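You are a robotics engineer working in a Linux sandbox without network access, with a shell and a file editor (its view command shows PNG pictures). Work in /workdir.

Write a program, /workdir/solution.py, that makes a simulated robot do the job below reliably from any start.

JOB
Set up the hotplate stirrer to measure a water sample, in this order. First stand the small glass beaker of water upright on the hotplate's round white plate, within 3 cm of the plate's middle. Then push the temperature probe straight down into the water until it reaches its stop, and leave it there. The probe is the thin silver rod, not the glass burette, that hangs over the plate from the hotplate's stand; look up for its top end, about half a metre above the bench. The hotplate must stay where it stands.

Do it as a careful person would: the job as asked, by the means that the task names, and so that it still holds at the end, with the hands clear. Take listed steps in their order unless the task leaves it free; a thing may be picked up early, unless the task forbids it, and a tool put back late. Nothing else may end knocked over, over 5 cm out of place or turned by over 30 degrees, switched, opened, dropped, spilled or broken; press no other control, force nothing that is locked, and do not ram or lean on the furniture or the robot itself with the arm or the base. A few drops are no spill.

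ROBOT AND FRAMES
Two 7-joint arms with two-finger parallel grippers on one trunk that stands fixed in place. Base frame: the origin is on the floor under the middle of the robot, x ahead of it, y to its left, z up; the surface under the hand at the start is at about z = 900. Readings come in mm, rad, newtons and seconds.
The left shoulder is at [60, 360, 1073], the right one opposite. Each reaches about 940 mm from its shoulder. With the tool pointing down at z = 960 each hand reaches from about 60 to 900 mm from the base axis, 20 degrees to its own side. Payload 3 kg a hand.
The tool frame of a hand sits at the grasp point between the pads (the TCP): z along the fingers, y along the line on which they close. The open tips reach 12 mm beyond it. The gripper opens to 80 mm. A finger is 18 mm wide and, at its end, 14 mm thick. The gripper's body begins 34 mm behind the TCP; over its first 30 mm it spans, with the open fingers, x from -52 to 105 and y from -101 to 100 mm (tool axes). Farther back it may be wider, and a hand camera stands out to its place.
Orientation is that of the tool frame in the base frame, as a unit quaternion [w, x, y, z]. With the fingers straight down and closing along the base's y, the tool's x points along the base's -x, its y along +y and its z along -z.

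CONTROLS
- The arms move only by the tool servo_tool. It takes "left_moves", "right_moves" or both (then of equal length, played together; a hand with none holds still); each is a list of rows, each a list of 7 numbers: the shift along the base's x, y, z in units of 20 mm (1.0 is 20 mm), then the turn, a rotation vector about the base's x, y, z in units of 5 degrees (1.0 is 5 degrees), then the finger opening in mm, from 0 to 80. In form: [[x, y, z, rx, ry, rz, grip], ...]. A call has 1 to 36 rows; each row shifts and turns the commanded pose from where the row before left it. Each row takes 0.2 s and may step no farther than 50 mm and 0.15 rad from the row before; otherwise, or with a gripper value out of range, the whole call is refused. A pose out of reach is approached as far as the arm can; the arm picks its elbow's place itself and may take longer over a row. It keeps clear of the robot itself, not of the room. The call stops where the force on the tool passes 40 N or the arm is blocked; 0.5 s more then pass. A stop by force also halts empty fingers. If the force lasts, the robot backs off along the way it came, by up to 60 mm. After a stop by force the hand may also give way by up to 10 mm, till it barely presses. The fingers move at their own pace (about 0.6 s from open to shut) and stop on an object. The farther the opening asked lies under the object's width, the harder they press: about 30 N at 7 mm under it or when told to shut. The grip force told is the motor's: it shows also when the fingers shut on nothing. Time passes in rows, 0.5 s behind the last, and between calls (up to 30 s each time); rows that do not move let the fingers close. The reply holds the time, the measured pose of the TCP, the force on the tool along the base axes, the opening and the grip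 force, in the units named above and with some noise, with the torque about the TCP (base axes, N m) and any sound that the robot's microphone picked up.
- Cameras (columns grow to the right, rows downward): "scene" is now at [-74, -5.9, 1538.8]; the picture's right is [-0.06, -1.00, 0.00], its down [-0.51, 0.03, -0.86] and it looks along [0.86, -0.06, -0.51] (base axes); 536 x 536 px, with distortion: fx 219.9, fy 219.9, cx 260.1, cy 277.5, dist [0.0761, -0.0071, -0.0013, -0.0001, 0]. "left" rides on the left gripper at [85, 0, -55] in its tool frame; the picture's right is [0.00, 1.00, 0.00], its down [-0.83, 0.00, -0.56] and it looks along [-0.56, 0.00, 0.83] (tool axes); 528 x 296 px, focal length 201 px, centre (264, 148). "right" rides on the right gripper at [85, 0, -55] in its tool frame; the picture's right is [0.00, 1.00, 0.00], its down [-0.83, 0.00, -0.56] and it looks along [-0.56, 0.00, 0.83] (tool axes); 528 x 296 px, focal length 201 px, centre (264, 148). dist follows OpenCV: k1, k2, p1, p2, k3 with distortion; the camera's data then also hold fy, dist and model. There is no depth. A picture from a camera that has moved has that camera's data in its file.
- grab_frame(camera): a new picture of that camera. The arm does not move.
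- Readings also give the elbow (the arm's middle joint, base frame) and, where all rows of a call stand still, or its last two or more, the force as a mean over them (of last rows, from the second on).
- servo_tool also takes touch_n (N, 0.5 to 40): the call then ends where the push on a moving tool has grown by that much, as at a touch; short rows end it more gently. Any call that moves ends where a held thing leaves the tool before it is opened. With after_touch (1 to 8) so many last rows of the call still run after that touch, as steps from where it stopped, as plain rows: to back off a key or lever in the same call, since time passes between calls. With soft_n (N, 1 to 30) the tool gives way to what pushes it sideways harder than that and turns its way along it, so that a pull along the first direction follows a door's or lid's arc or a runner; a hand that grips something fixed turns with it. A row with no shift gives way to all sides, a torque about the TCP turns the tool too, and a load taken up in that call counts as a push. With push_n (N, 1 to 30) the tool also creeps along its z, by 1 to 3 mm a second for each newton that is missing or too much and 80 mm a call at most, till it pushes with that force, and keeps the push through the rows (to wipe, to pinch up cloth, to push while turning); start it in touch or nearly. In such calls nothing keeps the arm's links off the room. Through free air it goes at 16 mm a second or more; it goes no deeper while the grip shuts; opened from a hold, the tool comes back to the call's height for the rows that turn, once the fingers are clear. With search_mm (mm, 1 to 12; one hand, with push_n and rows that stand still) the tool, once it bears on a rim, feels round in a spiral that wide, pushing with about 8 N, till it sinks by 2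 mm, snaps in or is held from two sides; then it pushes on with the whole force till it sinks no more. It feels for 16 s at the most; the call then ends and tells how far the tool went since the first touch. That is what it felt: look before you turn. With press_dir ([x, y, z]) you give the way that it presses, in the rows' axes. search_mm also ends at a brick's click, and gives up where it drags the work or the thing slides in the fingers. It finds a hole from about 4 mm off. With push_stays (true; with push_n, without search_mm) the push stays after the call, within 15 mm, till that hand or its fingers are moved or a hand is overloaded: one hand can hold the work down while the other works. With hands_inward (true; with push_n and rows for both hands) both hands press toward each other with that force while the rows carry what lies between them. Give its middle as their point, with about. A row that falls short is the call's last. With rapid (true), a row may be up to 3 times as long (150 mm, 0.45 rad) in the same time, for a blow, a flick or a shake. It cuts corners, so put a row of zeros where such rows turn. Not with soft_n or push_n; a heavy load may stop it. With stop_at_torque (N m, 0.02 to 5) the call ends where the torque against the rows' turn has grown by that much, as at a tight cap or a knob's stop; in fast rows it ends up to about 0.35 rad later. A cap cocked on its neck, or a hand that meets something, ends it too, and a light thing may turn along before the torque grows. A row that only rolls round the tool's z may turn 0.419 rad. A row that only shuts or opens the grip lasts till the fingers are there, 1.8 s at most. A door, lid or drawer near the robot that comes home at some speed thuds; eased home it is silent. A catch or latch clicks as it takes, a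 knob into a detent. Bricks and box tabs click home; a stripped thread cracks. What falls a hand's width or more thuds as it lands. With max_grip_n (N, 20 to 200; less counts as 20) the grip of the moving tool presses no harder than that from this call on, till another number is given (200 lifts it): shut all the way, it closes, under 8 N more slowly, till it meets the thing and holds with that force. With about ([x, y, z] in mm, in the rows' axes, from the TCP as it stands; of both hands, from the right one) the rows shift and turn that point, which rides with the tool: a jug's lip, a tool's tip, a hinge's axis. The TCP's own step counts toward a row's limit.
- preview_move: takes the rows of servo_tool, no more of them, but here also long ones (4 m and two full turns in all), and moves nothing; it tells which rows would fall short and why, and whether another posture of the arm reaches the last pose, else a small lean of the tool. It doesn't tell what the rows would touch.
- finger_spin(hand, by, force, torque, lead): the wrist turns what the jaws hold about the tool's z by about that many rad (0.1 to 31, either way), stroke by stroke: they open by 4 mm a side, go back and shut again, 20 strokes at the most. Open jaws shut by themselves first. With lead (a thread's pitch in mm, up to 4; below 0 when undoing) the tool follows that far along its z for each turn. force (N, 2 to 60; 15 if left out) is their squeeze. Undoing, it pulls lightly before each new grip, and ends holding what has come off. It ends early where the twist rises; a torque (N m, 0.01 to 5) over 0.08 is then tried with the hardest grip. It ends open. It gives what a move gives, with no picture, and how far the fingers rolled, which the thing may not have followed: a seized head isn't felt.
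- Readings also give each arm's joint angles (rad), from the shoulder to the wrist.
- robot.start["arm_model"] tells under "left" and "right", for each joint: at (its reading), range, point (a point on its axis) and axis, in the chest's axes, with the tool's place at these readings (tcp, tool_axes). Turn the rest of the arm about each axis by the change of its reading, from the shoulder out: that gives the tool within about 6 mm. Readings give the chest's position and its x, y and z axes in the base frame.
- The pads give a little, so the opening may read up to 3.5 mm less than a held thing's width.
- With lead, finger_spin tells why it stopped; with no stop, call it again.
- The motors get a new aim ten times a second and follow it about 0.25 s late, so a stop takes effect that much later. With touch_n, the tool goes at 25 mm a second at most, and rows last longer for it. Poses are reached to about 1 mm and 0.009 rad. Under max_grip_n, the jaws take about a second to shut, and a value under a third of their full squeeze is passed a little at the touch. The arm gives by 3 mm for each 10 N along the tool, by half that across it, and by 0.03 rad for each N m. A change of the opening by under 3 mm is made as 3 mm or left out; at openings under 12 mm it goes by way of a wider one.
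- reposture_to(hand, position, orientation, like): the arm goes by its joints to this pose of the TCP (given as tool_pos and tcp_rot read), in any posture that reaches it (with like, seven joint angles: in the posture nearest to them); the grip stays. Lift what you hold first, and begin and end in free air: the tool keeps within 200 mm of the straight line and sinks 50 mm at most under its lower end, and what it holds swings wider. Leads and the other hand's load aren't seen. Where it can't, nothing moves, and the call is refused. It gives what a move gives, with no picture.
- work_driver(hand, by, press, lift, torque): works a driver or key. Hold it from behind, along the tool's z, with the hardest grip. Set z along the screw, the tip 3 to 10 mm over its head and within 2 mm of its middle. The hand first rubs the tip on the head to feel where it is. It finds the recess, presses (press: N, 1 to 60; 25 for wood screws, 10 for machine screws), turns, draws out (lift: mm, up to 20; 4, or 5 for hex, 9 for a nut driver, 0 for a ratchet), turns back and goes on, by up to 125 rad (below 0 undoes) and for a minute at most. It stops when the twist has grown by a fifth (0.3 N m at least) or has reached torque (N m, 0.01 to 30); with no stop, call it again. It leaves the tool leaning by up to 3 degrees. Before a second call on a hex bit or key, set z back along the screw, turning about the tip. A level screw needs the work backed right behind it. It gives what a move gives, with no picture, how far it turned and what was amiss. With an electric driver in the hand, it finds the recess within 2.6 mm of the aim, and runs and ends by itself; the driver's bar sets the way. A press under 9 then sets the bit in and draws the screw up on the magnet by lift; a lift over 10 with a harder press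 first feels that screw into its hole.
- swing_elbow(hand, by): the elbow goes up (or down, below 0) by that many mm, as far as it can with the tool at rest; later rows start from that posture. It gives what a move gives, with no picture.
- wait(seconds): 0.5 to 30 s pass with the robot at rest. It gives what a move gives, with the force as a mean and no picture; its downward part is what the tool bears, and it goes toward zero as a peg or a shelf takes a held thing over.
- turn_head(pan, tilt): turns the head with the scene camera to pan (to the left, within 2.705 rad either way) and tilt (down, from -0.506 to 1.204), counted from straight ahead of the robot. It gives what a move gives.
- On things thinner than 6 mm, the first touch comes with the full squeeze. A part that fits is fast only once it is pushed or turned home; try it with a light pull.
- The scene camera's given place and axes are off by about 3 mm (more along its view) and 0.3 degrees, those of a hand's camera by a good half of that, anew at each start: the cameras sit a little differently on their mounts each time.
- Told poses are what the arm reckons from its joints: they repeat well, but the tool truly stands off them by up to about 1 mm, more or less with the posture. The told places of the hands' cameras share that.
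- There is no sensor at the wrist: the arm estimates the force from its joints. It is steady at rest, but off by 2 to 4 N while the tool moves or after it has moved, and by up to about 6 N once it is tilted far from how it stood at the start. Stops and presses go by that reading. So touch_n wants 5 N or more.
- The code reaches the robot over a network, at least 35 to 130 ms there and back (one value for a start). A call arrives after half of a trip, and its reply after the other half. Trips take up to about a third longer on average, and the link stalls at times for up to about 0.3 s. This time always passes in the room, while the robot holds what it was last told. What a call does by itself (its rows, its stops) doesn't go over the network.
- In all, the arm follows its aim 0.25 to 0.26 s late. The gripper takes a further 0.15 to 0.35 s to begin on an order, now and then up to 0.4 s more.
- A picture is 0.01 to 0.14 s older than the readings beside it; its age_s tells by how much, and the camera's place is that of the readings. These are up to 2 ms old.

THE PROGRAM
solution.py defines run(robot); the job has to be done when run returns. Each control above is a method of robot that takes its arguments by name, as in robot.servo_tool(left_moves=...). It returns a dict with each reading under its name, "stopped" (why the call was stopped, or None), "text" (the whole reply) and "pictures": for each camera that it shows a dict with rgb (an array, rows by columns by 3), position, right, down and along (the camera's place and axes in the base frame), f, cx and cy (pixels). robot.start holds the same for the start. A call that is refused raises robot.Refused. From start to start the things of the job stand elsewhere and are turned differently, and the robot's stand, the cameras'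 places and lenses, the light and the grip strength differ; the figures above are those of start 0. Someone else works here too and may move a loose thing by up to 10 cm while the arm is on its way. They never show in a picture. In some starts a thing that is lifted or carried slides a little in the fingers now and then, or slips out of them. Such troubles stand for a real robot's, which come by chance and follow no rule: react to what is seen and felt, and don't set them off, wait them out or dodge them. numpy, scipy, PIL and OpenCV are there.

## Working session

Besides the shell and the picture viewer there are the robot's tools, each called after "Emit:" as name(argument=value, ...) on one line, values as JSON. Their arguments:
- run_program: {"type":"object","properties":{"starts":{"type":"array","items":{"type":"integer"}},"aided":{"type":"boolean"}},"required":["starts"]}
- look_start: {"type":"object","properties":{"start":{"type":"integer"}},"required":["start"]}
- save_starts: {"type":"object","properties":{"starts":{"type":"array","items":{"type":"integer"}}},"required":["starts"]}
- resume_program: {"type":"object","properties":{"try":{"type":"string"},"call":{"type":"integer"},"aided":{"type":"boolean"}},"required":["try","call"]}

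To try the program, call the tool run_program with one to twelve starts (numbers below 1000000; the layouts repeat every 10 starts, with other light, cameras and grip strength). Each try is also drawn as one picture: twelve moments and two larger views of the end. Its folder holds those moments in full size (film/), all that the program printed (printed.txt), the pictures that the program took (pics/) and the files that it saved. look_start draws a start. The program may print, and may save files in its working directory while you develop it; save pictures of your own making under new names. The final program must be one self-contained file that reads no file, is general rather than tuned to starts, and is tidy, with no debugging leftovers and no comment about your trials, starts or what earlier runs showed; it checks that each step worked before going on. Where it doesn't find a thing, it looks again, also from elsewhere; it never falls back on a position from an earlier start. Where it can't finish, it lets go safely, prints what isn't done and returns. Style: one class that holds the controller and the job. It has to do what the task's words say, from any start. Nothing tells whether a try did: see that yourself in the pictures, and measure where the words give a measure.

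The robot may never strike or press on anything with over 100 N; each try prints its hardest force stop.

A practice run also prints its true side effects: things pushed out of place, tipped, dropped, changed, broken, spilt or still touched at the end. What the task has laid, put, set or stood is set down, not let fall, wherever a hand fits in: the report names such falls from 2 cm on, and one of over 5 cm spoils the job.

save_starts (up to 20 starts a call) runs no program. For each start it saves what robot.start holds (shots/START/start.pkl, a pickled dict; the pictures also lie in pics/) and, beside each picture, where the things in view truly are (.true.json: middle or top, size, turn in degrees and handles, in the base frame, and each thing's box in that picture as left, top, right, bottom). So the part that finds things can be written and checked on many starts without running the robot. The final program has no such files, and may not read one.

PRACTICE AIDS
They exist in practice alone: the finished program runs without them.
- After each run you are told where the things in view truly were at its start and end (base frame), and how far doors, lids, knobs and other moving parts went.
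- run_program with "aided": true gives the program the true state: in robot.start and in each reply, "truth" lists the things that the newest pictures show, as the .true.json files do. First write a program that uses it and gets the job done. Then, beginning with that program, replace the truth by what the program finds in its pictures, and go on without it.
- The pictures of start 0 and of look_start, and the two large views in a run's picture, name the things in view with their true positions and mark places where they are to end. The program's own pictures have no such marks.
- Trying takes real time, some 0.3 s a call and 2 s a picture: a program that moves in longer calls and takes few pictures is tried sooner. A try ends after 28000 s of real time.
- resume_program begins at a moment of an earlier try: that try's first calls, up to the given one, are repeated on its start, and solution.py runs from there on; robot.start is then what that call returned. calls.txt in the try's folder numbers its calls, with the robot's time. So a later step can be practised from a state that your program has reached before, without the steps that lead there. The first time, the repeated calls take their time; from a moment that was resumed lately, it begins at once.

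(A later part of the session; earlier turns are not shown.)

```bash
cd /workdir && wc dev/main.py && cat -n dev/main.py | sed -n 1,330p
```

```text
  641  3732 32078 dev/main.py
     1	"""Stand the beaker of water on the hotplate, then push the temperature probe down into it.
     2	
     3	The right hand does the job and measures with its own camera. Lengths are in mm, angles in degrees.
     4	Places are given in the hotplate's frame: x from its panel toward its back, y to the left, both
     5	counted from the middle of the round plate; z is the height above the floor.
     6	"""
     7	import cv2
     8	import numpy as np
     9	from scipy.spatial.transform import Rotation
    10	
    11	BENCH_Z = 900.0
    12	CLEAR_Z = BENCH_Z + 240  # the fingertips pass over the loose things on the bench
    13	
    14	# The hotplate and its stand.
    15	PLATE_Z = BENCH_Z + 83
    16	PANEL_BOX = (-148.3, -100.0, -77.5, 80.3)  # x from, x to, y from, y to
    17	DISPLAY_BOX = (-164.0, -152.6, 2.6, 72.0)
    18	PANEL_SPLIT_Y = 14.5  # red to the left of it, green to the right
    19	KNOB_X, HEAT_KNOB_Y, STIR_KNOB_Y = -130.0, 48.0, -18.0
    20	PROBE_TOP = (16.5, 11.0, PLATE_Z + 456)  # top of the handle, probe raised
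    21	PROBE_HANDLE = 36.0
    22	PROBE_TRAVEL, STOP_TOLERANCE = 108.0, 1.5
    23	
    24	# The beaker.
    25	RIM_RADIUS, RIM_HEIGHT = 25.7, 69.5
    26	WATER_RADIUS, WATER_HEIGHT = 23.5, 40.5
    27	GRASP_HEIGHT, GRASP_PITCH = 54.0, 50.0
    28	HELD_WIDTH = (43.0, 57.0)
    29	CARRY_Z = PLATE_Z + 22  # of its foot
    30	
    31	# The burette hangs too low for the hand to carry the beaker under the probe. So the beaker is
    32	# set down short of it and slid the rest of the way with the fingertips.
    33	SET_DOWN_AT = (-28.0, 5.0, PLATE_Z)
    34	BEAKER_GOAL = (12.0, 8.0, PLATE_Z)
    35	SLIDE_OPENING, SLIDE_REACH = 20.0, 37.0  # the reach runs from the TCP to the beaker's axis
    36	
    37	# The hand, in its tool frame.
    38	OPEN = 80.0
    39	BODY_HALF_WIDTH = 102.0
    40	PUSH_POINT = (9.0, -42.0, 9.0)  # underside of the right fingertip
    41	FINGER_FACE_X = 9.0
    42	FINGER_EDGES = (  # outline of a finger's side face, as (distance from its pad's face, z)
    43	    ((9.0, -5.0), (9.0, 10.3)), ((5.0, 9.1), (14.0, 9.9)), ((14.2, 10.3), (14.2, -5.0)),
    44	    ((15.1, -5.1), (26.2, -21.4)), ((26.6, -21.5), (26.6, -27.0)), ((17.8, -21.1), (7.5, -5.8)))
    45	
    46	# Least scores at which a thing counts as seen.
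    47	PANEL_SEEN, OUTLINE_SEEN, FINGERS_SEEN, PROBE_SEEN = 0.6, 0.45, 0.4, 0.6
    48	BEAKER_SEEN, BEAKER_CONFIRMED = 0.32, 0.24  # anywhere on the bench, and where it is expected
    49	
    50	
    51	class HotplateSetup:
    52	    """Moves the right arm, finds the things in the pictures and does the job."""
    53	
    54	    def __init__(self, robot):
    55	        self.robot = robot
    56	        self.reading = robot.start
    57	        self.opening = OPEN
    58	        self.hotplate = None  # x and y of the plate's middle in the base frame, and the yaw
    59	        self.camera_errors = []
    60	        picture = robot.start["pictures"]["right"]
    61	        self.mount_point = self.rotation.T @ (picture["position"] - self.position)
    62	        self.mount_axes = self.camera_axes(picture) @ self.rotation
    63	        self.calibrated(picture)
    64	
    65	    # ------------------------------------------------------------------ the job
    66	
    67	    def run(self):
    68	        steps = [("stand the beaker on the plate", self.place_beaker),
    69	                 ("push the probe down into the water", self.lower_probe)]
    70	        try:
    71	            self.find_hotplate()
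    72	            while steps:
    73	                steps[0][1]()
    74	                steps.pop(0)
    75	            print("Done: the beaker stands on the plate and the probe is down at its stop.")
    76	        except (RuntimeError, self.robot.Refused) as trouble:
    77	            print(f"Not done: {'; '.join(name for name, _ in steps)} ({trouble}).")
    78	        try:
    79	            self.withdraw()
    80	        except (RuntimeError, self.robot.Refused) as trouble:
    81	            print(f"The hand could not be drawn clear ({trouble}).")
    82	
    83	    def place_beaker(self):
    84	        for _ in range(6):
    85	            found = self.beaker_on_bench()
    86	            if found and not self.fetch_beaker(*found):
    87	                continue
    88	            if self.centre_beaker():
    89	                return
    90	            if not found:
    91	                raise RuntimeError("no upright beaker of water is to be seen")
    92	        raise RuntimeError("the beaker could not be brought to the plate")
    93	
    94	    def fetch_beaker(self, foot, yaw):
    95	        """Carry the beaker to the plate. False if it was missed, or lost on the way."""
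    96	        foot = self.grasp_beaker(foot, yaw)
    97	        if foot is None:
    98	            return False
    99	        x, y, _ = SET_DOWN_AT
   100	        lane_x = min(self.in_frame(foot)[0], -200)
   101	        route = [([foot[0], foot[1], CARRY_Z], yaw), (self.at(lane_x, y, CARRY_Z), 0),
   102	                 (self.at(x - 45, y, CARRY_Z), 0), (self.at(x, y, PLATE_Z + 14), 0)]
   103	        for leg, waypoint in enumerate(route):
   104	            arrived = self.try_move(*self.grasp_pose(*waypoint), step=20)
   105	            if not arrived:
   106	                self.grip(0)  # gives the fingers time to shut if they are empty
   107	            if not self.holding():
   108	                print("The beaker slipped out of the fingers.")
   109	                self.let_go()
   110	                return False
   111	            if not arrived:
   112	                for earlier in reversed(route[:leg]):
   113	                    self.try_move(*self.grasp_pose(*earlier), step=15)
   114	                self.set_down(foot, yaw)
   115	                return False
   116	        self.set_down(self.at(*SET_DOWN_AT), 0)
   117	        return True
   118	
   119	    def grasp_yaw(self, foot, obstacle):
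   120	        """The least turn that is within reach and keeps the gripper's wide body off the obstacle."""
   121	        def cost(yaw):
   122	            if obstacle is None:
   123	                return abs(yaw)
   124	            ahead, aside = ((obstacle - foot) @ self.heading(yaw + turn) for turn in (0, 90))
   125	            gap = np.hypot(max(ahead + 5, -120 - ahead, 0), max(abs(aside) - BODY_HALF_WIDTH, 0))
   126	            return abs(yaw) + 10 * max(80 - gap, 0)
   127	
   128	        for yaw in sorted(range(-50, 51, 5), key=cost):
   129	            if self.reaches([*self.approach(foot, yaw), self.grasp_pose([*foot[:2], CARRY_Z], yaw)]):
   130	                return yaw
   131	        raise RuntimeError("the beaker is out of reach")
   132	
   133	    def grasp_beaker(self, foot, yaw):
   134	        """Look once more from just above the rim, then grip. Gives the beaker's place, or None."""
   135	        high, hover, _ = self.approach(foot, yaw)
   136	        self.move(*high)
   137	        self.move(*hover, step=25)
   138	        seen, score = self.match_beaker([self.look()], foot, (24, 24))
   139	        if score < BEAKER_CONFIRMED or np.linalg.norm(seen - foot) > 10:
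   140	            print("The beaker is no longer where it was.")
   141	        elif self.try_move(*self.grasp_pose(seen, yaw), step=8, touch_n=8):
   142	            self.grip(0, max_grip_n=25)
   143	            if self.holding():
   144	                return seen
   145	            print("The fingers did not close on the beaker.")
   146	        self.grip(OPEN)
   147	        self.head_for(*hover, step=20)
   148	        self.head_for([*self.position[:2], CLEAR_Z])
   149	        return None
   150	
   151	    def set_down(self, foot, yaw):
   152	        position, rotation = self.grasp_pose(foot, yaw)
   153	        self.press_down(position, rotation, beyond=8, force=5)
   154	        self.let_go()
   155	
   156	    def let_go(self):
   157	        self.grip(OPEN)
   158	        self.head_for(self.position - 70 * self.rotation[:, 2], step=15)
   159	        self.head_for([*self.position[:2], CLEAR_Z], step=30)
   160	
   161	    def centre_beaker(self):
   162	        """Slide the beaker under the probe. False if it does not stand on the plate."""
   163	        for slides_left in range(3, -1, -1):
   164	            foot = self.beaker_on_plate()
   165	            if foot is None:
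   166	                return False
   167	            way = np.subtract(BEAKER_GOAL, self.in_frame(foot))
   168	            yaw = np.clip(np.degrees(np.arctan2(way[1], way[0])), -35, 60)
   169	            length = (self.at(*BEAKER_GOAL) - foot) @ self.heading(yaw)
   170	            if length < 7 or not slides_left:
   171	                break
   172	            self.slide_beaker(foot, yaw, length)
   173	        self.check_beaker(foot)
   174	        return True
   175	
   176	    def slide_beaker(self, foot, yaw, length):
   177	        ahead, rotation = self.heading(yaw), self.attitude(yaw, GRASP_PITCH)
   178	        contact = foot - SLIDE_REACH * ahead + [0, 0, 20]
   179	        self.grip(SLIDE_OPENING)
   180	        self.move(contact - 25 * ahead + [0, 0, 60], rotation)
   181	        self.move(contact - 15 * ahead, rotation, step=15)
   182	        self.try_move(contact + length * ahead, rotation, step=3, touch_n=8)
   183	        self.move(contact - 15 * ahead, rotation, step=15)
   184	        self.move(contact - 40 * ahead + [0, 0, 60], rotation)
   185	        self.grip(OPEN)
   186	
   187	    def check_beaker(self, foot):
   188	        place = self.in_frame(foot)[:2]
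   189	        off_middle, off_probe = np.linalg.norm(place), np.linalg.norm(place - PROBE_TOP[:2])
   190	        print(f"The beaker stands {off_middle:.0f} mm from the plate's middle "
   191	              f"and {off_probe:.0f} mm from the probe's line.")
   192	        if off_middle > 27 or off_probe > WATER_RADIUS - 6:
   193	            raise RuntimeError("the beaker does not stand under the probe")
   194	
   195	    def lower_probe(self):
   196	        self.move(self.at(-200, -50, PLATE_Z + 330))
   197	        top = self.raised_probe(yaws=(54, 70, 60, 76))
   198	        if top is None:
   199	            raise RuntimeError("the raised probe is not to be seen")
   200	        for _ in range(3):
   201	            stop_felt = self.push_probe(top)
   202	            still_raised = self.raised_probe(yaws=(70, 54))
   203	            if still_raised is not None:
   204	                top = still_raised
   205	            elif stop_felt:
   206	                break
   207	        else:
   208	            raise RuntimeError("the probe did not reach its stop")
   209	        self.move(self.at(-200, -50, PLATE_Z + 330), self.attitude(0, 76))
   210	        foot = self.beaker_on_plate()
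   211	        if foot is None:
   212	            raise RuntimeError("the beaker is no longer to be seen on the plate")
   213	        self.check_beaker(foot)
   214	
   215	    def push_probe(self, top):
   216	        """Press the handle down with one fingertip. True if it met a stop where the travel ends.
   217	
   218	        The burette stands between the open fingers, and the lightest knock frees it from its clamp.
   219	        So the hand goes in and out slowly, where it keeps to its line.
   220	        """
   221	        yaw, rotation = self.push_attitude(top)
   222	        ahead, off_burette = self.heading(yaw), self.heading(yaw - 90)
   223	        contact = top - rotation @ PUSH_POINT
   224	        above, stop = contact + [0, 0, 10], contact - [0, 0, PROBE_TRAVEL]
   225	        self.move(above - 60 * ahead, rotation)
   226	        self.move(above, rotation, step=5)
   227	        if np.linalg.norm(self.position - above) > 1:
   228	            self.move(above, rotation)
   229	        touched = self.press_down(stop, rotation, beyond=18, force=10)
   230	        if self.position[2] > stop[2] + STOP_TOLERANCE:  # the finger may rest on the burette's clamp
   231	            self.move(self.position + 4 * off_burette + [0, 0, 8], rotation, step=3)
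   232	            touched = self.press_down(stop + 4 * off_burette, rotation, beyond=18, force=10)
   233	        stroke = contact[2] - self.position[2]
   234	        print(f"The finger went {stroke:.1f} mm down from the probe's top.")
   235	        self.move(self.position + 4 * off_burette + [0, 0, 20], rotation, step=5)
   236	        self.move(self.position - 70 * ahead, rotation, step=10)
   237	        return touched and -STOP_TOLERANCE < stroke - PROBE_TRAVEL < 6
   238	
   239	    def push_attitude(self, top):
   240	        """The first way of holding the hand, best clearance first, that leaves reach to spare."""
   241	        for yaw, pitch in ((68, 8), (68, 0), (62, 0), (60, 15), (56, 0), (56, -6)):
   242	            rotation = self.attitude(yaw, pitch)
   243	            above = top - rotation @ PUSH_POINT + [0, 0, 10]
   244	            way = (above - 60 * self.heading(yaw), above + [12, 0, 0], above - [0, 0, PROBE_TRAVEL + 20])
   245	            if self.reaches([(position, rotation) for position in way]):
   246	                return yaw, rotation
   247	        raise RuntimeError("the probe is out of reach")
   248	
   249	    def withdraw(self):
   250	        """End with open, empty fingers, well in front of the stand and above the bench's things."""
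   251	        if self.hotplate is None:
   252	            return
   253	        if self.holding():
   254	            self.press_down([*self.position[:2], BENCH_Z + GRASP_HEIGHT], self.rotation, 8, 5)
   255	            self.let_go()
   256	        self.head_for(self.position - 60 * self.rotation[:, 2] * [1, 1, 0] + [0, 0, 30], step=20)
   257	        self.head_for(self.at(-280, self.in_frame(self.position)[1], BENCH_Z + 380))
   258	
   259	    # ------------------------------------------------------------------ finding the things
   260	
   261	    def find_hotplate(self):
   262	        """Spot the panel with the head's camera, then measure with the hand's."""
   263	        picture = self.robot.start["pictures"]["scene"]
   264	        for pan, tilt in ((0, 0.55), (0.45, 0.6), (-0.45, 0.6), (0, 0.9), (None, None)):
   265	            pose, score = self.match_panel(self.layers(picture), (720, 0, 0), (330, 560, 30))
   266	            if score > PANEL_SEEN and self.measure_hotplate(pose):
   267	                return
   268	            if pan is not None:
   269	                self.robot.turn_head(pan=pan, tilt=tilt)
   270	                picture = self.robot.grab_frame(camera="scene")["pictures"]["scene"]
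   271	        raise RuntimeError("the hotplate is not to be seen")
   272	
   273	    def measure_hotplate(self, pose):
   274	        self.hotplate = pose
   275	        x, y, _ = self.in_frame(self.position)
   276	        self.move(self.at(min(x, -210), y, BENCH_Z + 400))
   277	        for camera, pitch in (((-275, 0), 70), ((-290, -50), 60), ((-290, 50), 60)):
   278	            picture = self.view((*camera, BENCH_Z + 350), 0, pitch)
   279	            pose, score = self.match_panel(picture, self.hotplate, (45, 45, 10))
   280	            pose, fit = self.search(lambda poses: self.outline_score(picture, poses),
   281	                                    pose, (9, 12, 5), (1, 1, 1), rounds=4)
   282	            if score > PANEL_SEEN and fit > OUTLINE_SEEN:
   283	                self.hotplate = pose
   284	                print(f"The plate's middle is at x {pose[0]:.0f}, y {pose[1]:.0f}.")
   285	                return True
   286	        return False
   287	
   288	    def beaker_on_bench(self):
   289	        """The beaker's foot, as two views agree on it, and the yaw to grasp it with; or None."""
   290	        for x, y in ((-290, 0), (-290, 0), (-330, 120), (-330, -100), (-240, 0)):
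   291	            overhead = self.view((x, y, BENCH_Z + 350), 0, 74)
   292	            foot, score = self.match_beaker([overhead], self.at(-270, y, BENCH_Z), (170, 260))
   293	            if score < BEAKER_SEEN:
   294	                continue
   295	            x, y, _ = self.in_frame(foot)
   296	            slanted = self.view((min(x - 110, -280), y, BENCH_Z + 320), 0, 66)
   297	            if self.match_beaker([slanted], foot, (6, 6))[1] > BEAKER_SEEN:
   298	                foot, _ = self.match_beaker([overhead, slanted], foot, (6, 6))
   299	                return foot, self.grasp_yaw(foot, self.bulky_thing(overhead, foot))
   300	        return None
   301	
   302	    def beaker_on_plate(self):
   303	        pictures = []
   304	        for yaw, distance, height in ((25, 210, 230), (45, 210, 220), (10, 205, 205), (-15, 215, 225)):
   305	            camera = -distance * self.heading(yaw - self.hotplate[2]) + [0, 0, PLATE_Z + height]
   306	            pictures.append(self.view(camera, yaw, 45))
   307	            if len(pictures) > 1:
   308	                foot, score = self.match_beaker(pictures, self.at(0, 0, PLATE_Z), (56, 56))
   309	                if score > BEAKER_CONFIRMED:
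   310	                    return foot
   311	        return None
   312	
   313	    def raised_probe(self, yaws):
   314	        """The upper end of the handle's travel, from two views; None if the handle is not seen up high."""
   315	        expected, pictures = self.at(*PROBE_TOP), []
   316	
   317	        def score(tops):
   318	            stray = np.sum((tops - expected)[:, :2] ** 2, axis=1)
   319	            return np.mean([self.probe_score(p, tops) for p in pictures[-2:]], axis=0) - 0.004 * stray
   320	
   321	        for yaw in yaws:
   322	            camera = PROBE_TOP - 195 * self.heading(yaw - self.hotplate[2]) - [0, 0, 40]
   323	            pictures.append(self.view(camera, yaw, -8))
   324	            if len(pictures) > 1:
   325	                top, fit = self.search(score, expected - [0, 0, 24], (9, 9, 40), (1, 1, 2), rounds=3)
   326	                if fit > PROBE_SEEN:
   327	                    return np.append(top[:2], expected[2])
   328	        return None
   329	
   330	    def bulky_thing(self, picture, foot):
```

```bash
cd /workdir && cat -n dev/main.py | sed -n 330,760p
```

```text
   330	    def bulky_thing(self, picture, foot):
   331	        """The middle of a large thing that stands near the beaker, or None.
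   332	
   333	        Seen from above, the bare bench is plain and whatever stands on it is full of detail.
   334	        """
   335	        detail = cv2.cornerMinEigenVal(cv2.GaussianBlur(picture["light"], (0, 0), 1), 7)
   336	        detail = np.sqrt(np.abs(detail))
   337	        busy = np.float32(detail > 0.016 + np.percentile(detail, 30))
   338	        beaker_x, beaker_y, _ = self.in_frame(foot)
   339	        x, y = np.meshgrid(beaker_x + np.arange(-200, 201, 4), beaker_y + np.arange(-240, 241, 4))
   340	        cells = self.placed(self.hotplate[None], [(*cell, BENCH_Z + 65) for cell in zip(x.flat, y.flat)])
   341	        cells = cells.reshape(*x.shape, 3)
   342	        off_hotplate = (x < -190) | (np.abs(y) > 100)
   343	        disc = np.float32(cv2.getStructuringElement(cv2.MORPH_ELLIPSE, (29, 29)))
   344	        bulk = cv2.filter2D(self.sample(busy, self.project(picture, cells)) * off_hotplate, -1,
   345	                            disc / disc.sum(), borderType=cv2.BORDER_CONSTANT)
   346	        return cells.reshape(-1, 3)[bulk.argmax()] if bulk.max() > 0.65 else None
   347	
   348	    # ------------------------------------------------------------------ models of the things
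   349	
   350	    def match_panel(self, picture, centre, reach):
   351	        """Correlate the brightness and redness of the hotplate's front with the picture."""
   352	        points, looks = [], []
   353	        for y in range(-70, 71, 10):
   354	            for x in (-88, -104, -114, -124, -134, -144, -158, -170):
   355	                z, look = self.panel_z(x), (0, 0)
   356	                from_knob = min(np.hypot(x - KNOB_X, y - k) for k in (HEAT_KNOB_Y, STIR_KNOB_Y))
   357	                if from_knob < 13:
   358	                    z, look = z + 12, (-0.1, 0.7) if y > PANEL_SPLIT_Y else (0, 0)
   359	                elif from_knob < 20:
   360	                    continue
   361	                elif PANEL_BOX[0] < x < PANEL_BOX[1]:
   362	                    look = (-0.3, 0.25) if y > PANEL_SPLIT_Y else (-0.45, -0.15)
   363	                elif DISPLAY_BOX[0] < x < DISPLAY_BOX[1] and y > DISPLAY_BOX[2]:
   364	                    look = (-1.6, 0.1)
   365	                points.append((x, y, z))
   366	                looks.append(look)
   367	        for radius, drop, light in ((52, 0, 0), (67, 6, 0.2), (66, 19, -0.9)):
   368	            points += list(self.arc(radius, PLATE_Z - drop, 130, 230, 6))
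   369	            looks += [(light, 0)] * 6
   370	        looks = np.float32(looks - np.mean(looks, axis=0))
   371	        looks /= np.linalg.norm(looks, axis=0)
   372	
   373	        def score(poses):
   374	            pixels, total = self.project(picture, self.placed(poses, points)), 0
   375	            for layer, look, noise in zip(("light", "red"), looks.T, (0.1, 0.06)):
   376	                seen = self.sample(picture[layer], pixels)
   377	                seen -= seen.mean(axis=1, keepdims=True)
   378	                total += seen @ look / np.sqrt((seen ** 2 + noise ** 2).sum(axis=1)) / 2
   379	            return total
   380	
   381	        return self.search(score, centre, reach, (9, 9, 10), rounds=5)
   382	
   383	    def outline_score(self, picture, poses):
   384	        """How well the edges of the plate, the panel and the display lie on the picture's."""
   385	        dark_inside = [self.arc(68.2, PLATE_Z - 13, 240, 120, 24)]
   386	        for x0, x1, y0, y1 in (PANEL_BOX, DISPLAY_BOX):
   387	            corners = np.array([(x, y, self.panel_z(x)) for x, y in
   388	                                ((x0, y0), (x1, y0), (x1, y1), (x0, y1), (x0, y0))])
   389	            dark_inside += [self.line(a, b, 6) for a, b in zip(corners, corners[1:])]
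   390	        steps = []
   391	        for curve in dark_inside:
   392	            left, _, right = self.across(picture, "light", self.placed(poses, curve), 1)
   393	            steps.append(right - left)
   394	        back = self.arc(68, PLATE_Z, -110, 110, 20)
   395	        left, _, right = self.across(picture, "light", self.placed(poses, back), 1)
   396	        return np.tanh(np.hstack(steps + [np.abs(right - left)])).mean(axis=1)
   397	
   398	    def match_beaker(self, pictures, centre, reach):
   399	        """The best place for the beaker's foot on the level of centre, and its score."""
   400	        def score(places):
   401	            return np.mean([self.beaker_score(p, places, centre[2]) for p in pictures], axis=0)
   402	
   403	        place, fit = self.search(score, centre[:2], reach, (2, 2), rounds=3)
   404	        return np.append(place, centre[2]), fit
   405	
   406	    def beaker_score(self, picture, places, z):
   407	        """The rim is a dark line; the water's surface is darker and bluer than what is round it."""
   408	        to_camera = picture["position"][:2] - places
   409	        poses = np.column_stack([places, np.degrees(np.arctan2(to_camera[:, 1], to_camera[:, 0]))])
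   410	
   411	        def cue(layer, radius, height, span, gap):
   412	            curve = self.placed(poses, self.arc(radius, z + height, *span, 16))
   413	            return self.across(picture, layer, curve, gap)
   414	
   415	        near, far, cues = (-78, 78), (105, 255), []
   416	        for span, weight in (((-100, 100), 0.35), (far, 0.07)):
   417	            inside, on, outside = cue("light", RIM_RADIUS, RIM_HEIGHT, span, 2)
   418	            cues.append(weight * np.tanh(((inside + outside) / 2 - abs(inside - outside) / 4 - on) / 0.13))
   419	        for layer, height, span, gap, contrast, weight in (
   420	                ("light", WATER_HEIGHT, near, 1.5, -0.15, 0.17),
   421	                ("light", WATER_HEIGHT, far, 1.5, -0.15, 0.16),
   422	                ("blue", WATER_HEIGHT, far, 2.5, 0.06, 0.11),
   423	                ("light", 1.5, near, 2, 0.1, 0.08),
   424	                ("blue", 1.5, near, 3, 0.06, 0.06)):
   425	            inside, _, outside = cue(layer, WATER_RADIUS, height, span, gap)
   426	            cues.append(weight * np.tanh((inside - outside) / contrast))
   427	        return np.sum(cues, axis=0).mean(axis=1)
   428	
   429	    def probe_score(self, picture, tops):
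   430	        """A thin bright rod that ends under a darker handle, which ends at the top."""
   431	        right = np.cross(tops - picture["position"], [0, 0, 1])
   432	        right /= np.linalg.norm(right, axis=1, keepdims=True)
   433	
   434	        def strip(aside, low, high):
   435	            points = (tops + aside * right)[:, None] + np.linspace((0, 0, low), (0, 0, high), 6)
   436	            return self.sample(picture["light"], self.project(picture, points))
   437	
   438	        foot = -PROBE_HANDLE
   439	        beside, on, other_side = (strip(aside, foot - 26, foot - 3) for aside in (-3, 0, 3))
   440	        rod = np.tanh((on - np.maximum(beside, other_side)) / 0.8)
   441	        handle = np.minimum(strip(0, foot + 2, foot + 6), strip(1.5, foot + 2, foot + 6))
   442	        rod_ends = np.tanh((strip(0, foot - 6, foot - 2) - handle) / 0.6)
   443	        handle_ends = np.tanh(sum(abs(strip(a, -5, -1.5) - strip(a, 5, 1.5)) for a in (-3, 0, 3)) / 1.2)
   444	        return (0.55 * rod + 0.25 * rod_ends + 0.2 * handle_ends).mean(axis=1)
   445	
   446	    def calibrated(self, picture):
   447	        """Correct the hand camera's place by where it sees the open fingers."""
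   448	        picture = self.layers(picture)
   449	        rotation = self.camera_axes(picture).T @ self.mount_axes
   450	        tcp = picture["position"] - rotation @ self.mount_point
   451	        edges = [tcp + self.line(*[(FINGER_FACE_X, side * (OPEN / 2 + y), z) for y, z in edge], 6) @ rotation.T
   452	                 for side in (1, -1) for edge in FINGER_EDGES]
   453	
   454	        def score(shifts):
   455	            sides = [self.across(picture, "light", edge + (shifts @ rotation.T)[:, None], 1) for edge in edges]
   456	            return np.mean([np.tanh(abs(left - right) / 0.6) for left, _, right in sides], axis=(0, 2))
   457	
   458	        if self.reading["right_gripper_width"] > OPEN - 1:
   459	            shift, fit = self.search(score, (0, 0, 0), (6, 6, 7), (1, 1, 1), rounds=4)
   460	            if fit > FINGERS_SEEN:
   461	                self.camera_errors.append(shift)
   462	        if self.camera_errors:
   463	            picture["position"] = picture["position"] - rotation @ np.median(self.camera_errors, axis=0)
   464	        return picture
   465	
   466	    # ------------------------------------------------------------------ pictures and geometry
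   467	
   468	    @staticmethod
   469	    def layers(picture):
   470	        """The picture with its log brightness, redness and blueness, which the light changes little."""
   471	        rgb = cv2.GaussianBlur(np.float32(picture["rgb"]), (0, 0), 0.6) + 8
   472	        red, green, blue = cv2.split(np.log(rgb))
   473	        return dict(picture, position=np.array(picture["position"], float),
   474	                    light=np.log(rgb.mean(axis=2)), red=red - green, blue=blue - red)
   475	
   476	    @staticmethod
   477	    def camera_axes(picture):
   478	        return np.array([picture["right"], picture["down"], picture["along"]])
   479	
   480	    def project(self, picture, points):
   481	        seen = np.float32(points - picture["position"]) @ np.float32(self.camera_axes(picture).T)
   482	        x, y = (np.clip(seen[..., i] / np.maximum(seen[..., 2], 1), -2, 2) for i in (0, 1))
   483	        if picture.get("dist") is not None:
   484	            k1, k2, p1, p2, k3 = picture["dist"]
   485	            r2 = np.minimum(x * x + y * y, 4)
   486	            gain = 1 + r2 * (k1 + r2 * (k2 + r2 * k3))
   487	            x, y = (x * gain + 2 * p1 * x * y + p2 * (r2 + 2 * x * x),
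   488	                    y * gain + 2 * p2 * x * y + p1 * (r2 + 2 * y * y))
   489	        column, row = picture["f"] * x + picture["cx"], picture.get("fy", picture["f"]) * y + picture["cy"]
   490	        return np.float32(np.stack([column, row], axis=-1) - 0.5)
   491	
   492	    @staticmethod
   493	    def sample(layer, pixels):
   494	        return cv2.remap(layer, pixels, None, cv2.INTER_LINEAR, borderMode=cv2.BORDER_REPLICATE)
   495	
   496	    def across(self, picture, layer, curves, gap):
   497	        """A layer's values gap pixels to the left of, on and gap pixels to the right of each curve."""
   498	        pixels = self.project(picture, curves)
   499	        normal = np.gradient(pixels, axis=1)[..., ::-1] * np.float32([1, -1])
   500	        normal *= gap / (np.linalg.norm(normal, axis=-1, keepdims=True) + 1e-6)
   501	        return [self.sample(picture[layer], pixels + side * normal) for side in (1, 0, -1)]
   502	
   503	    @staticmethod
   504	    def search(score, centre, reach, step, rounds):
   505	        """The best pose on a grid, refined on ever finer grids, and its score."""
   506	        best, reach, step = (np.array(v, float) for v in (centre, reach, step))
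   507	        for _ in range(rounds):
   508	            ticks = [c + s * np.arange(-round(r / s), round(r / s) + 1) for c, r, s in zip(best, reach, step)]
   509	            poses = np.stack(np.meshgrid(*ticks), axis=-1).reshape(-1, len(best))
   510	            scores = np.concatenate([score(poses[i:i + 4000]) for i in range(0, len(poses), 4000)])
   511	            best, reach, step = poses[scores.argmax()], np.minimum(reach, 2 * step), step / 2
   512	        return best, float(scores.max())
   513	
   514	    @staticmethod
   515	    def placed(poses, points):
   516	        """The points, once for each pose (x, y, yaw)."""
   517	        x, y, z = np.transpose(points)
   518	        cos, sin = np.cos(np.radians(poses[:, 2:])), np.sin(np.radians(poses[:, 2:]))
   519	        return np.stack(np.broadcast_arrays(poses[:, :1] + cos * x - sin * y,
   520	                                            poses[:, 1:2] + sin * x + cos * y, z), axis=-1)
   521	
   522	    @staticmethod
   523	    def arc(radius, z, start, end, count):
   524	        angles = np.radians(np.linspace(start, end, count))
   525	        return np.column_stack([radius * np.cos(angles), radius * np.sin(angles), np.full(count, z)])
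   526	
   527	    @staticmethod
   528	    def line(start, end, count):
   529	        return np.linspace(start, end, count + 2)[1:-1]
   530	
   531	    @staticmethod
   532	    def panel_z(x):
   533	        return BENCH_Z + min(28 + 0.525 * (x + 158), 60)
   534	
   535	    def at(self, x, y, z):
   536	        """A place in the hotplate's frame, as a point of the base frame."""
   537	        return self.placed(self.hotplate[None], [(x, y, z)])[0, 0]
   538	
   539	    def in_frame(self, point):
   540	        offset = point - self.at(0, 0, 0)
   541	        return np.array([offset @ self.heading(0), offset @ self.heading(90), point[2]])
   542	
   543	    def heading(self, yaw):
   544	        angle = np.radians(yaw + self.hotplate[2])
   545	        return np.array([np.cos(angle), np.sin(angle), 0])
   546	
   547	    def attitude(self, yaw, pitch):
   548	        """The tool's axes with the fingers pointing along yaw, pitch below level, camera underneath."""
   549	        fingers = np.cos(np.radians(pitch)) * self.heading(yaw) - [0, 0, np.sin(np.radians(pitch))]
   550	        closing = self.heading(yaw + 90)
   551	        return np.column_stack([np.cross(closing, fingers), closing, fingers])
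   552	
   553	    def grasp_pose(self, foot, yaw):
   554	        rotation = self.attitude(yaw, GRASP_PITCH)
   555	        return np.add(foot, [0, 0, GRASP_HEIGHT]) - 3 * rotation[:, 2], rotation
   556	
   557	    def approach(self, foot, yaw):
   558	        """The poses on the way to the beaker: high above it, just above its rim, and round it."""
   559	        hover = foot - 25 * self.heading(yaw) + [0, 0, 97]
   560	        return [(hover + [0, 0, 60], self.attitude(yaw, 85)), (hover, self.attitude(yaw, 80)),
   561	                self.grasp_pose(foot, yaw)]
   562	
   563	    # ------------------------------------------------------------------ the controller
   564	
   565	    @property
   566	    def position(self):
   567	        return np.array(self.reading["right_tool_pos"], float)
   568	
   569	    @property
   570	    def rotation(self):
   571	        return Rotation.from_quat(np.roll(self.reading["right_tcp_rot"], -1)).as_matrix()
   572	
   573	    def holding(self):
   574	        return self.opening == 0 and HELD_WIDTH[0] < self.reading["right_gripper_width"] < HELD_WIDTH[1]
   575	
   576	    def rows(self, start, end, step=40):
   577	        """The rows that lead in a straight line from one pose to another."""
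   578	        shift = end[0] - start[0]
   579	        turn = Rotation.from_matrix(end[1] @ start[1].T).as_rotvec()
   580	        count = int(np.ceil(max(np.linalg.norm(shift) / step, np.linalg.norm(turn) / 0.12, 1)))
   581	        return [[*(shift / count / 20).tolist(), *(np.degrees(turn) / count / 5).tolist(), self.opening]] * count
   582	
   583	    def reaches(self, poses):
   584	        """Whether the arm can follow these poses from where it stands."""
   585	        legs = [self.rows(*leg) for leg in zip([(self.position, self.rotation), *poses], poses)]
   586	        rows = [[*np.sum(leg, axis=0)[:6].tolist(), self.opening] for leg in legs]
   587	        return "fall short" not in self.robot.preview_move(right_moves=rows)["text"]
   588	
   589	    def servo(self, position, rotation, step=40, **options):
   590	        """Go in a straight line toward a pose. Gives why the robot stopped early, or None."""
   591	        rows = self.rows((self.position, self.rotation), (position, rotation), step)
   592	        for first in range(0, len(rows), 36):
   593	            self.reading = self.robot.servo_tool(right_moves=rows[first:first + 36], **options)
   594	            if self.reading["stopped"]:
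   595	                break
   596	        return self.reading["stopped"]
   597	
   598	    def try_move(self, position, rotation, **options):
   599	        return not self.servo(position, rotation, **options) and np.linalg.norm(self.position - position) < 6
   600	
   601	    def head_for(self, position, rotation=None, **options):
   602	        """Go through free air as near to a pose as the arm reaches."""
   603	        if self.servo(position, self.rotation if rotation is None else rotation, **options):
   604	            raise RuntimeError(self.reading["stopped"])
   605	
   606	    def move(self, position, rotation=None, **options):
   607	        """Go through free air to a pose that has to be reached."""
   608	        rotation = self.rotation if rotation is None else rotation
   609	        for _ in range(2):
   610	            self.head_for(position, rotation, **options)
   611	            if np.linalg.norm(self.position - position) < 6:
   612	                return
   613	        raise RuntimeError("a pose is out of reach")
   614	
   615	    def press_down(self, expected, rotation, beyond, force):
   616	        """Go down to a touch near the expected place; an earlier touch counts once it repeats."""
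   617	        for _ in range(4):
   618	            height = self.position[2]
   619	            if not self.servo(np.subtract(expected, [0, 0, beyond]), rotation, step=4, touch_n=force):
   620	                return False
   621	            if self.position[2] < expected[2] + 2 or self.position[2] > height - 3:
   622	                break
   623	        return True
   624	
   625	    def grip(self, opening, **options):
   626	        self.opening = opening
   627	        self.reading = self.robot.servo_tool(right_moves=[[0] * 6 + [opening]] * 5, **options)
   628	
   629	    def view(self, camera, yaw, pitch):
   630	        """A picture from about this place in the hotplate's frame, looking along yaw and pitch."""
   631	        tilt = np.degrees(np.arccos(self.mount_axes[2, 2]))
   632	        rotation = self.attitude(yaw, pitch + tilt)
   633	        self.head_for(self.at(*camera) - rotation @ self.mount_point, rotation)
   634	        return self.look()
   635	
   636	    def look(self):
   637	        return self.calibrated(self.robot.grab_frame(camera="right")["pictures"]["right"])
   638	
   639	
   640	def run(robot):
   641	    HotplateSetup(robot).run()
```

```bash
cd /workdir && sed -i 's/^PROBE_TRAVEL, STOP_TOLERANCE = 108.0, 1.5/PROBE_TRAVEL, STOP_TOLERANCE = 108.0, 1.0/' dev/main.py && cp dev/main.py solution.py && python3 -c "import solution" && (python3 -m pyflakes solution.py 2>/dev/null; awk '{ if (length($0) > 112) print FILENAME": "FNR": "length($0) }' solution.py); for c in $(grep -oE '^[A-Z_, ]+ =' solution.py | tr -d '=' | tr ',' ' '); do n=$(grep -c "\b$c\b" solution.py); [ $n -lt 2 ] && echo unused $c; done; echo ok
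```

```text
solution.py: 581: 113
ok
```

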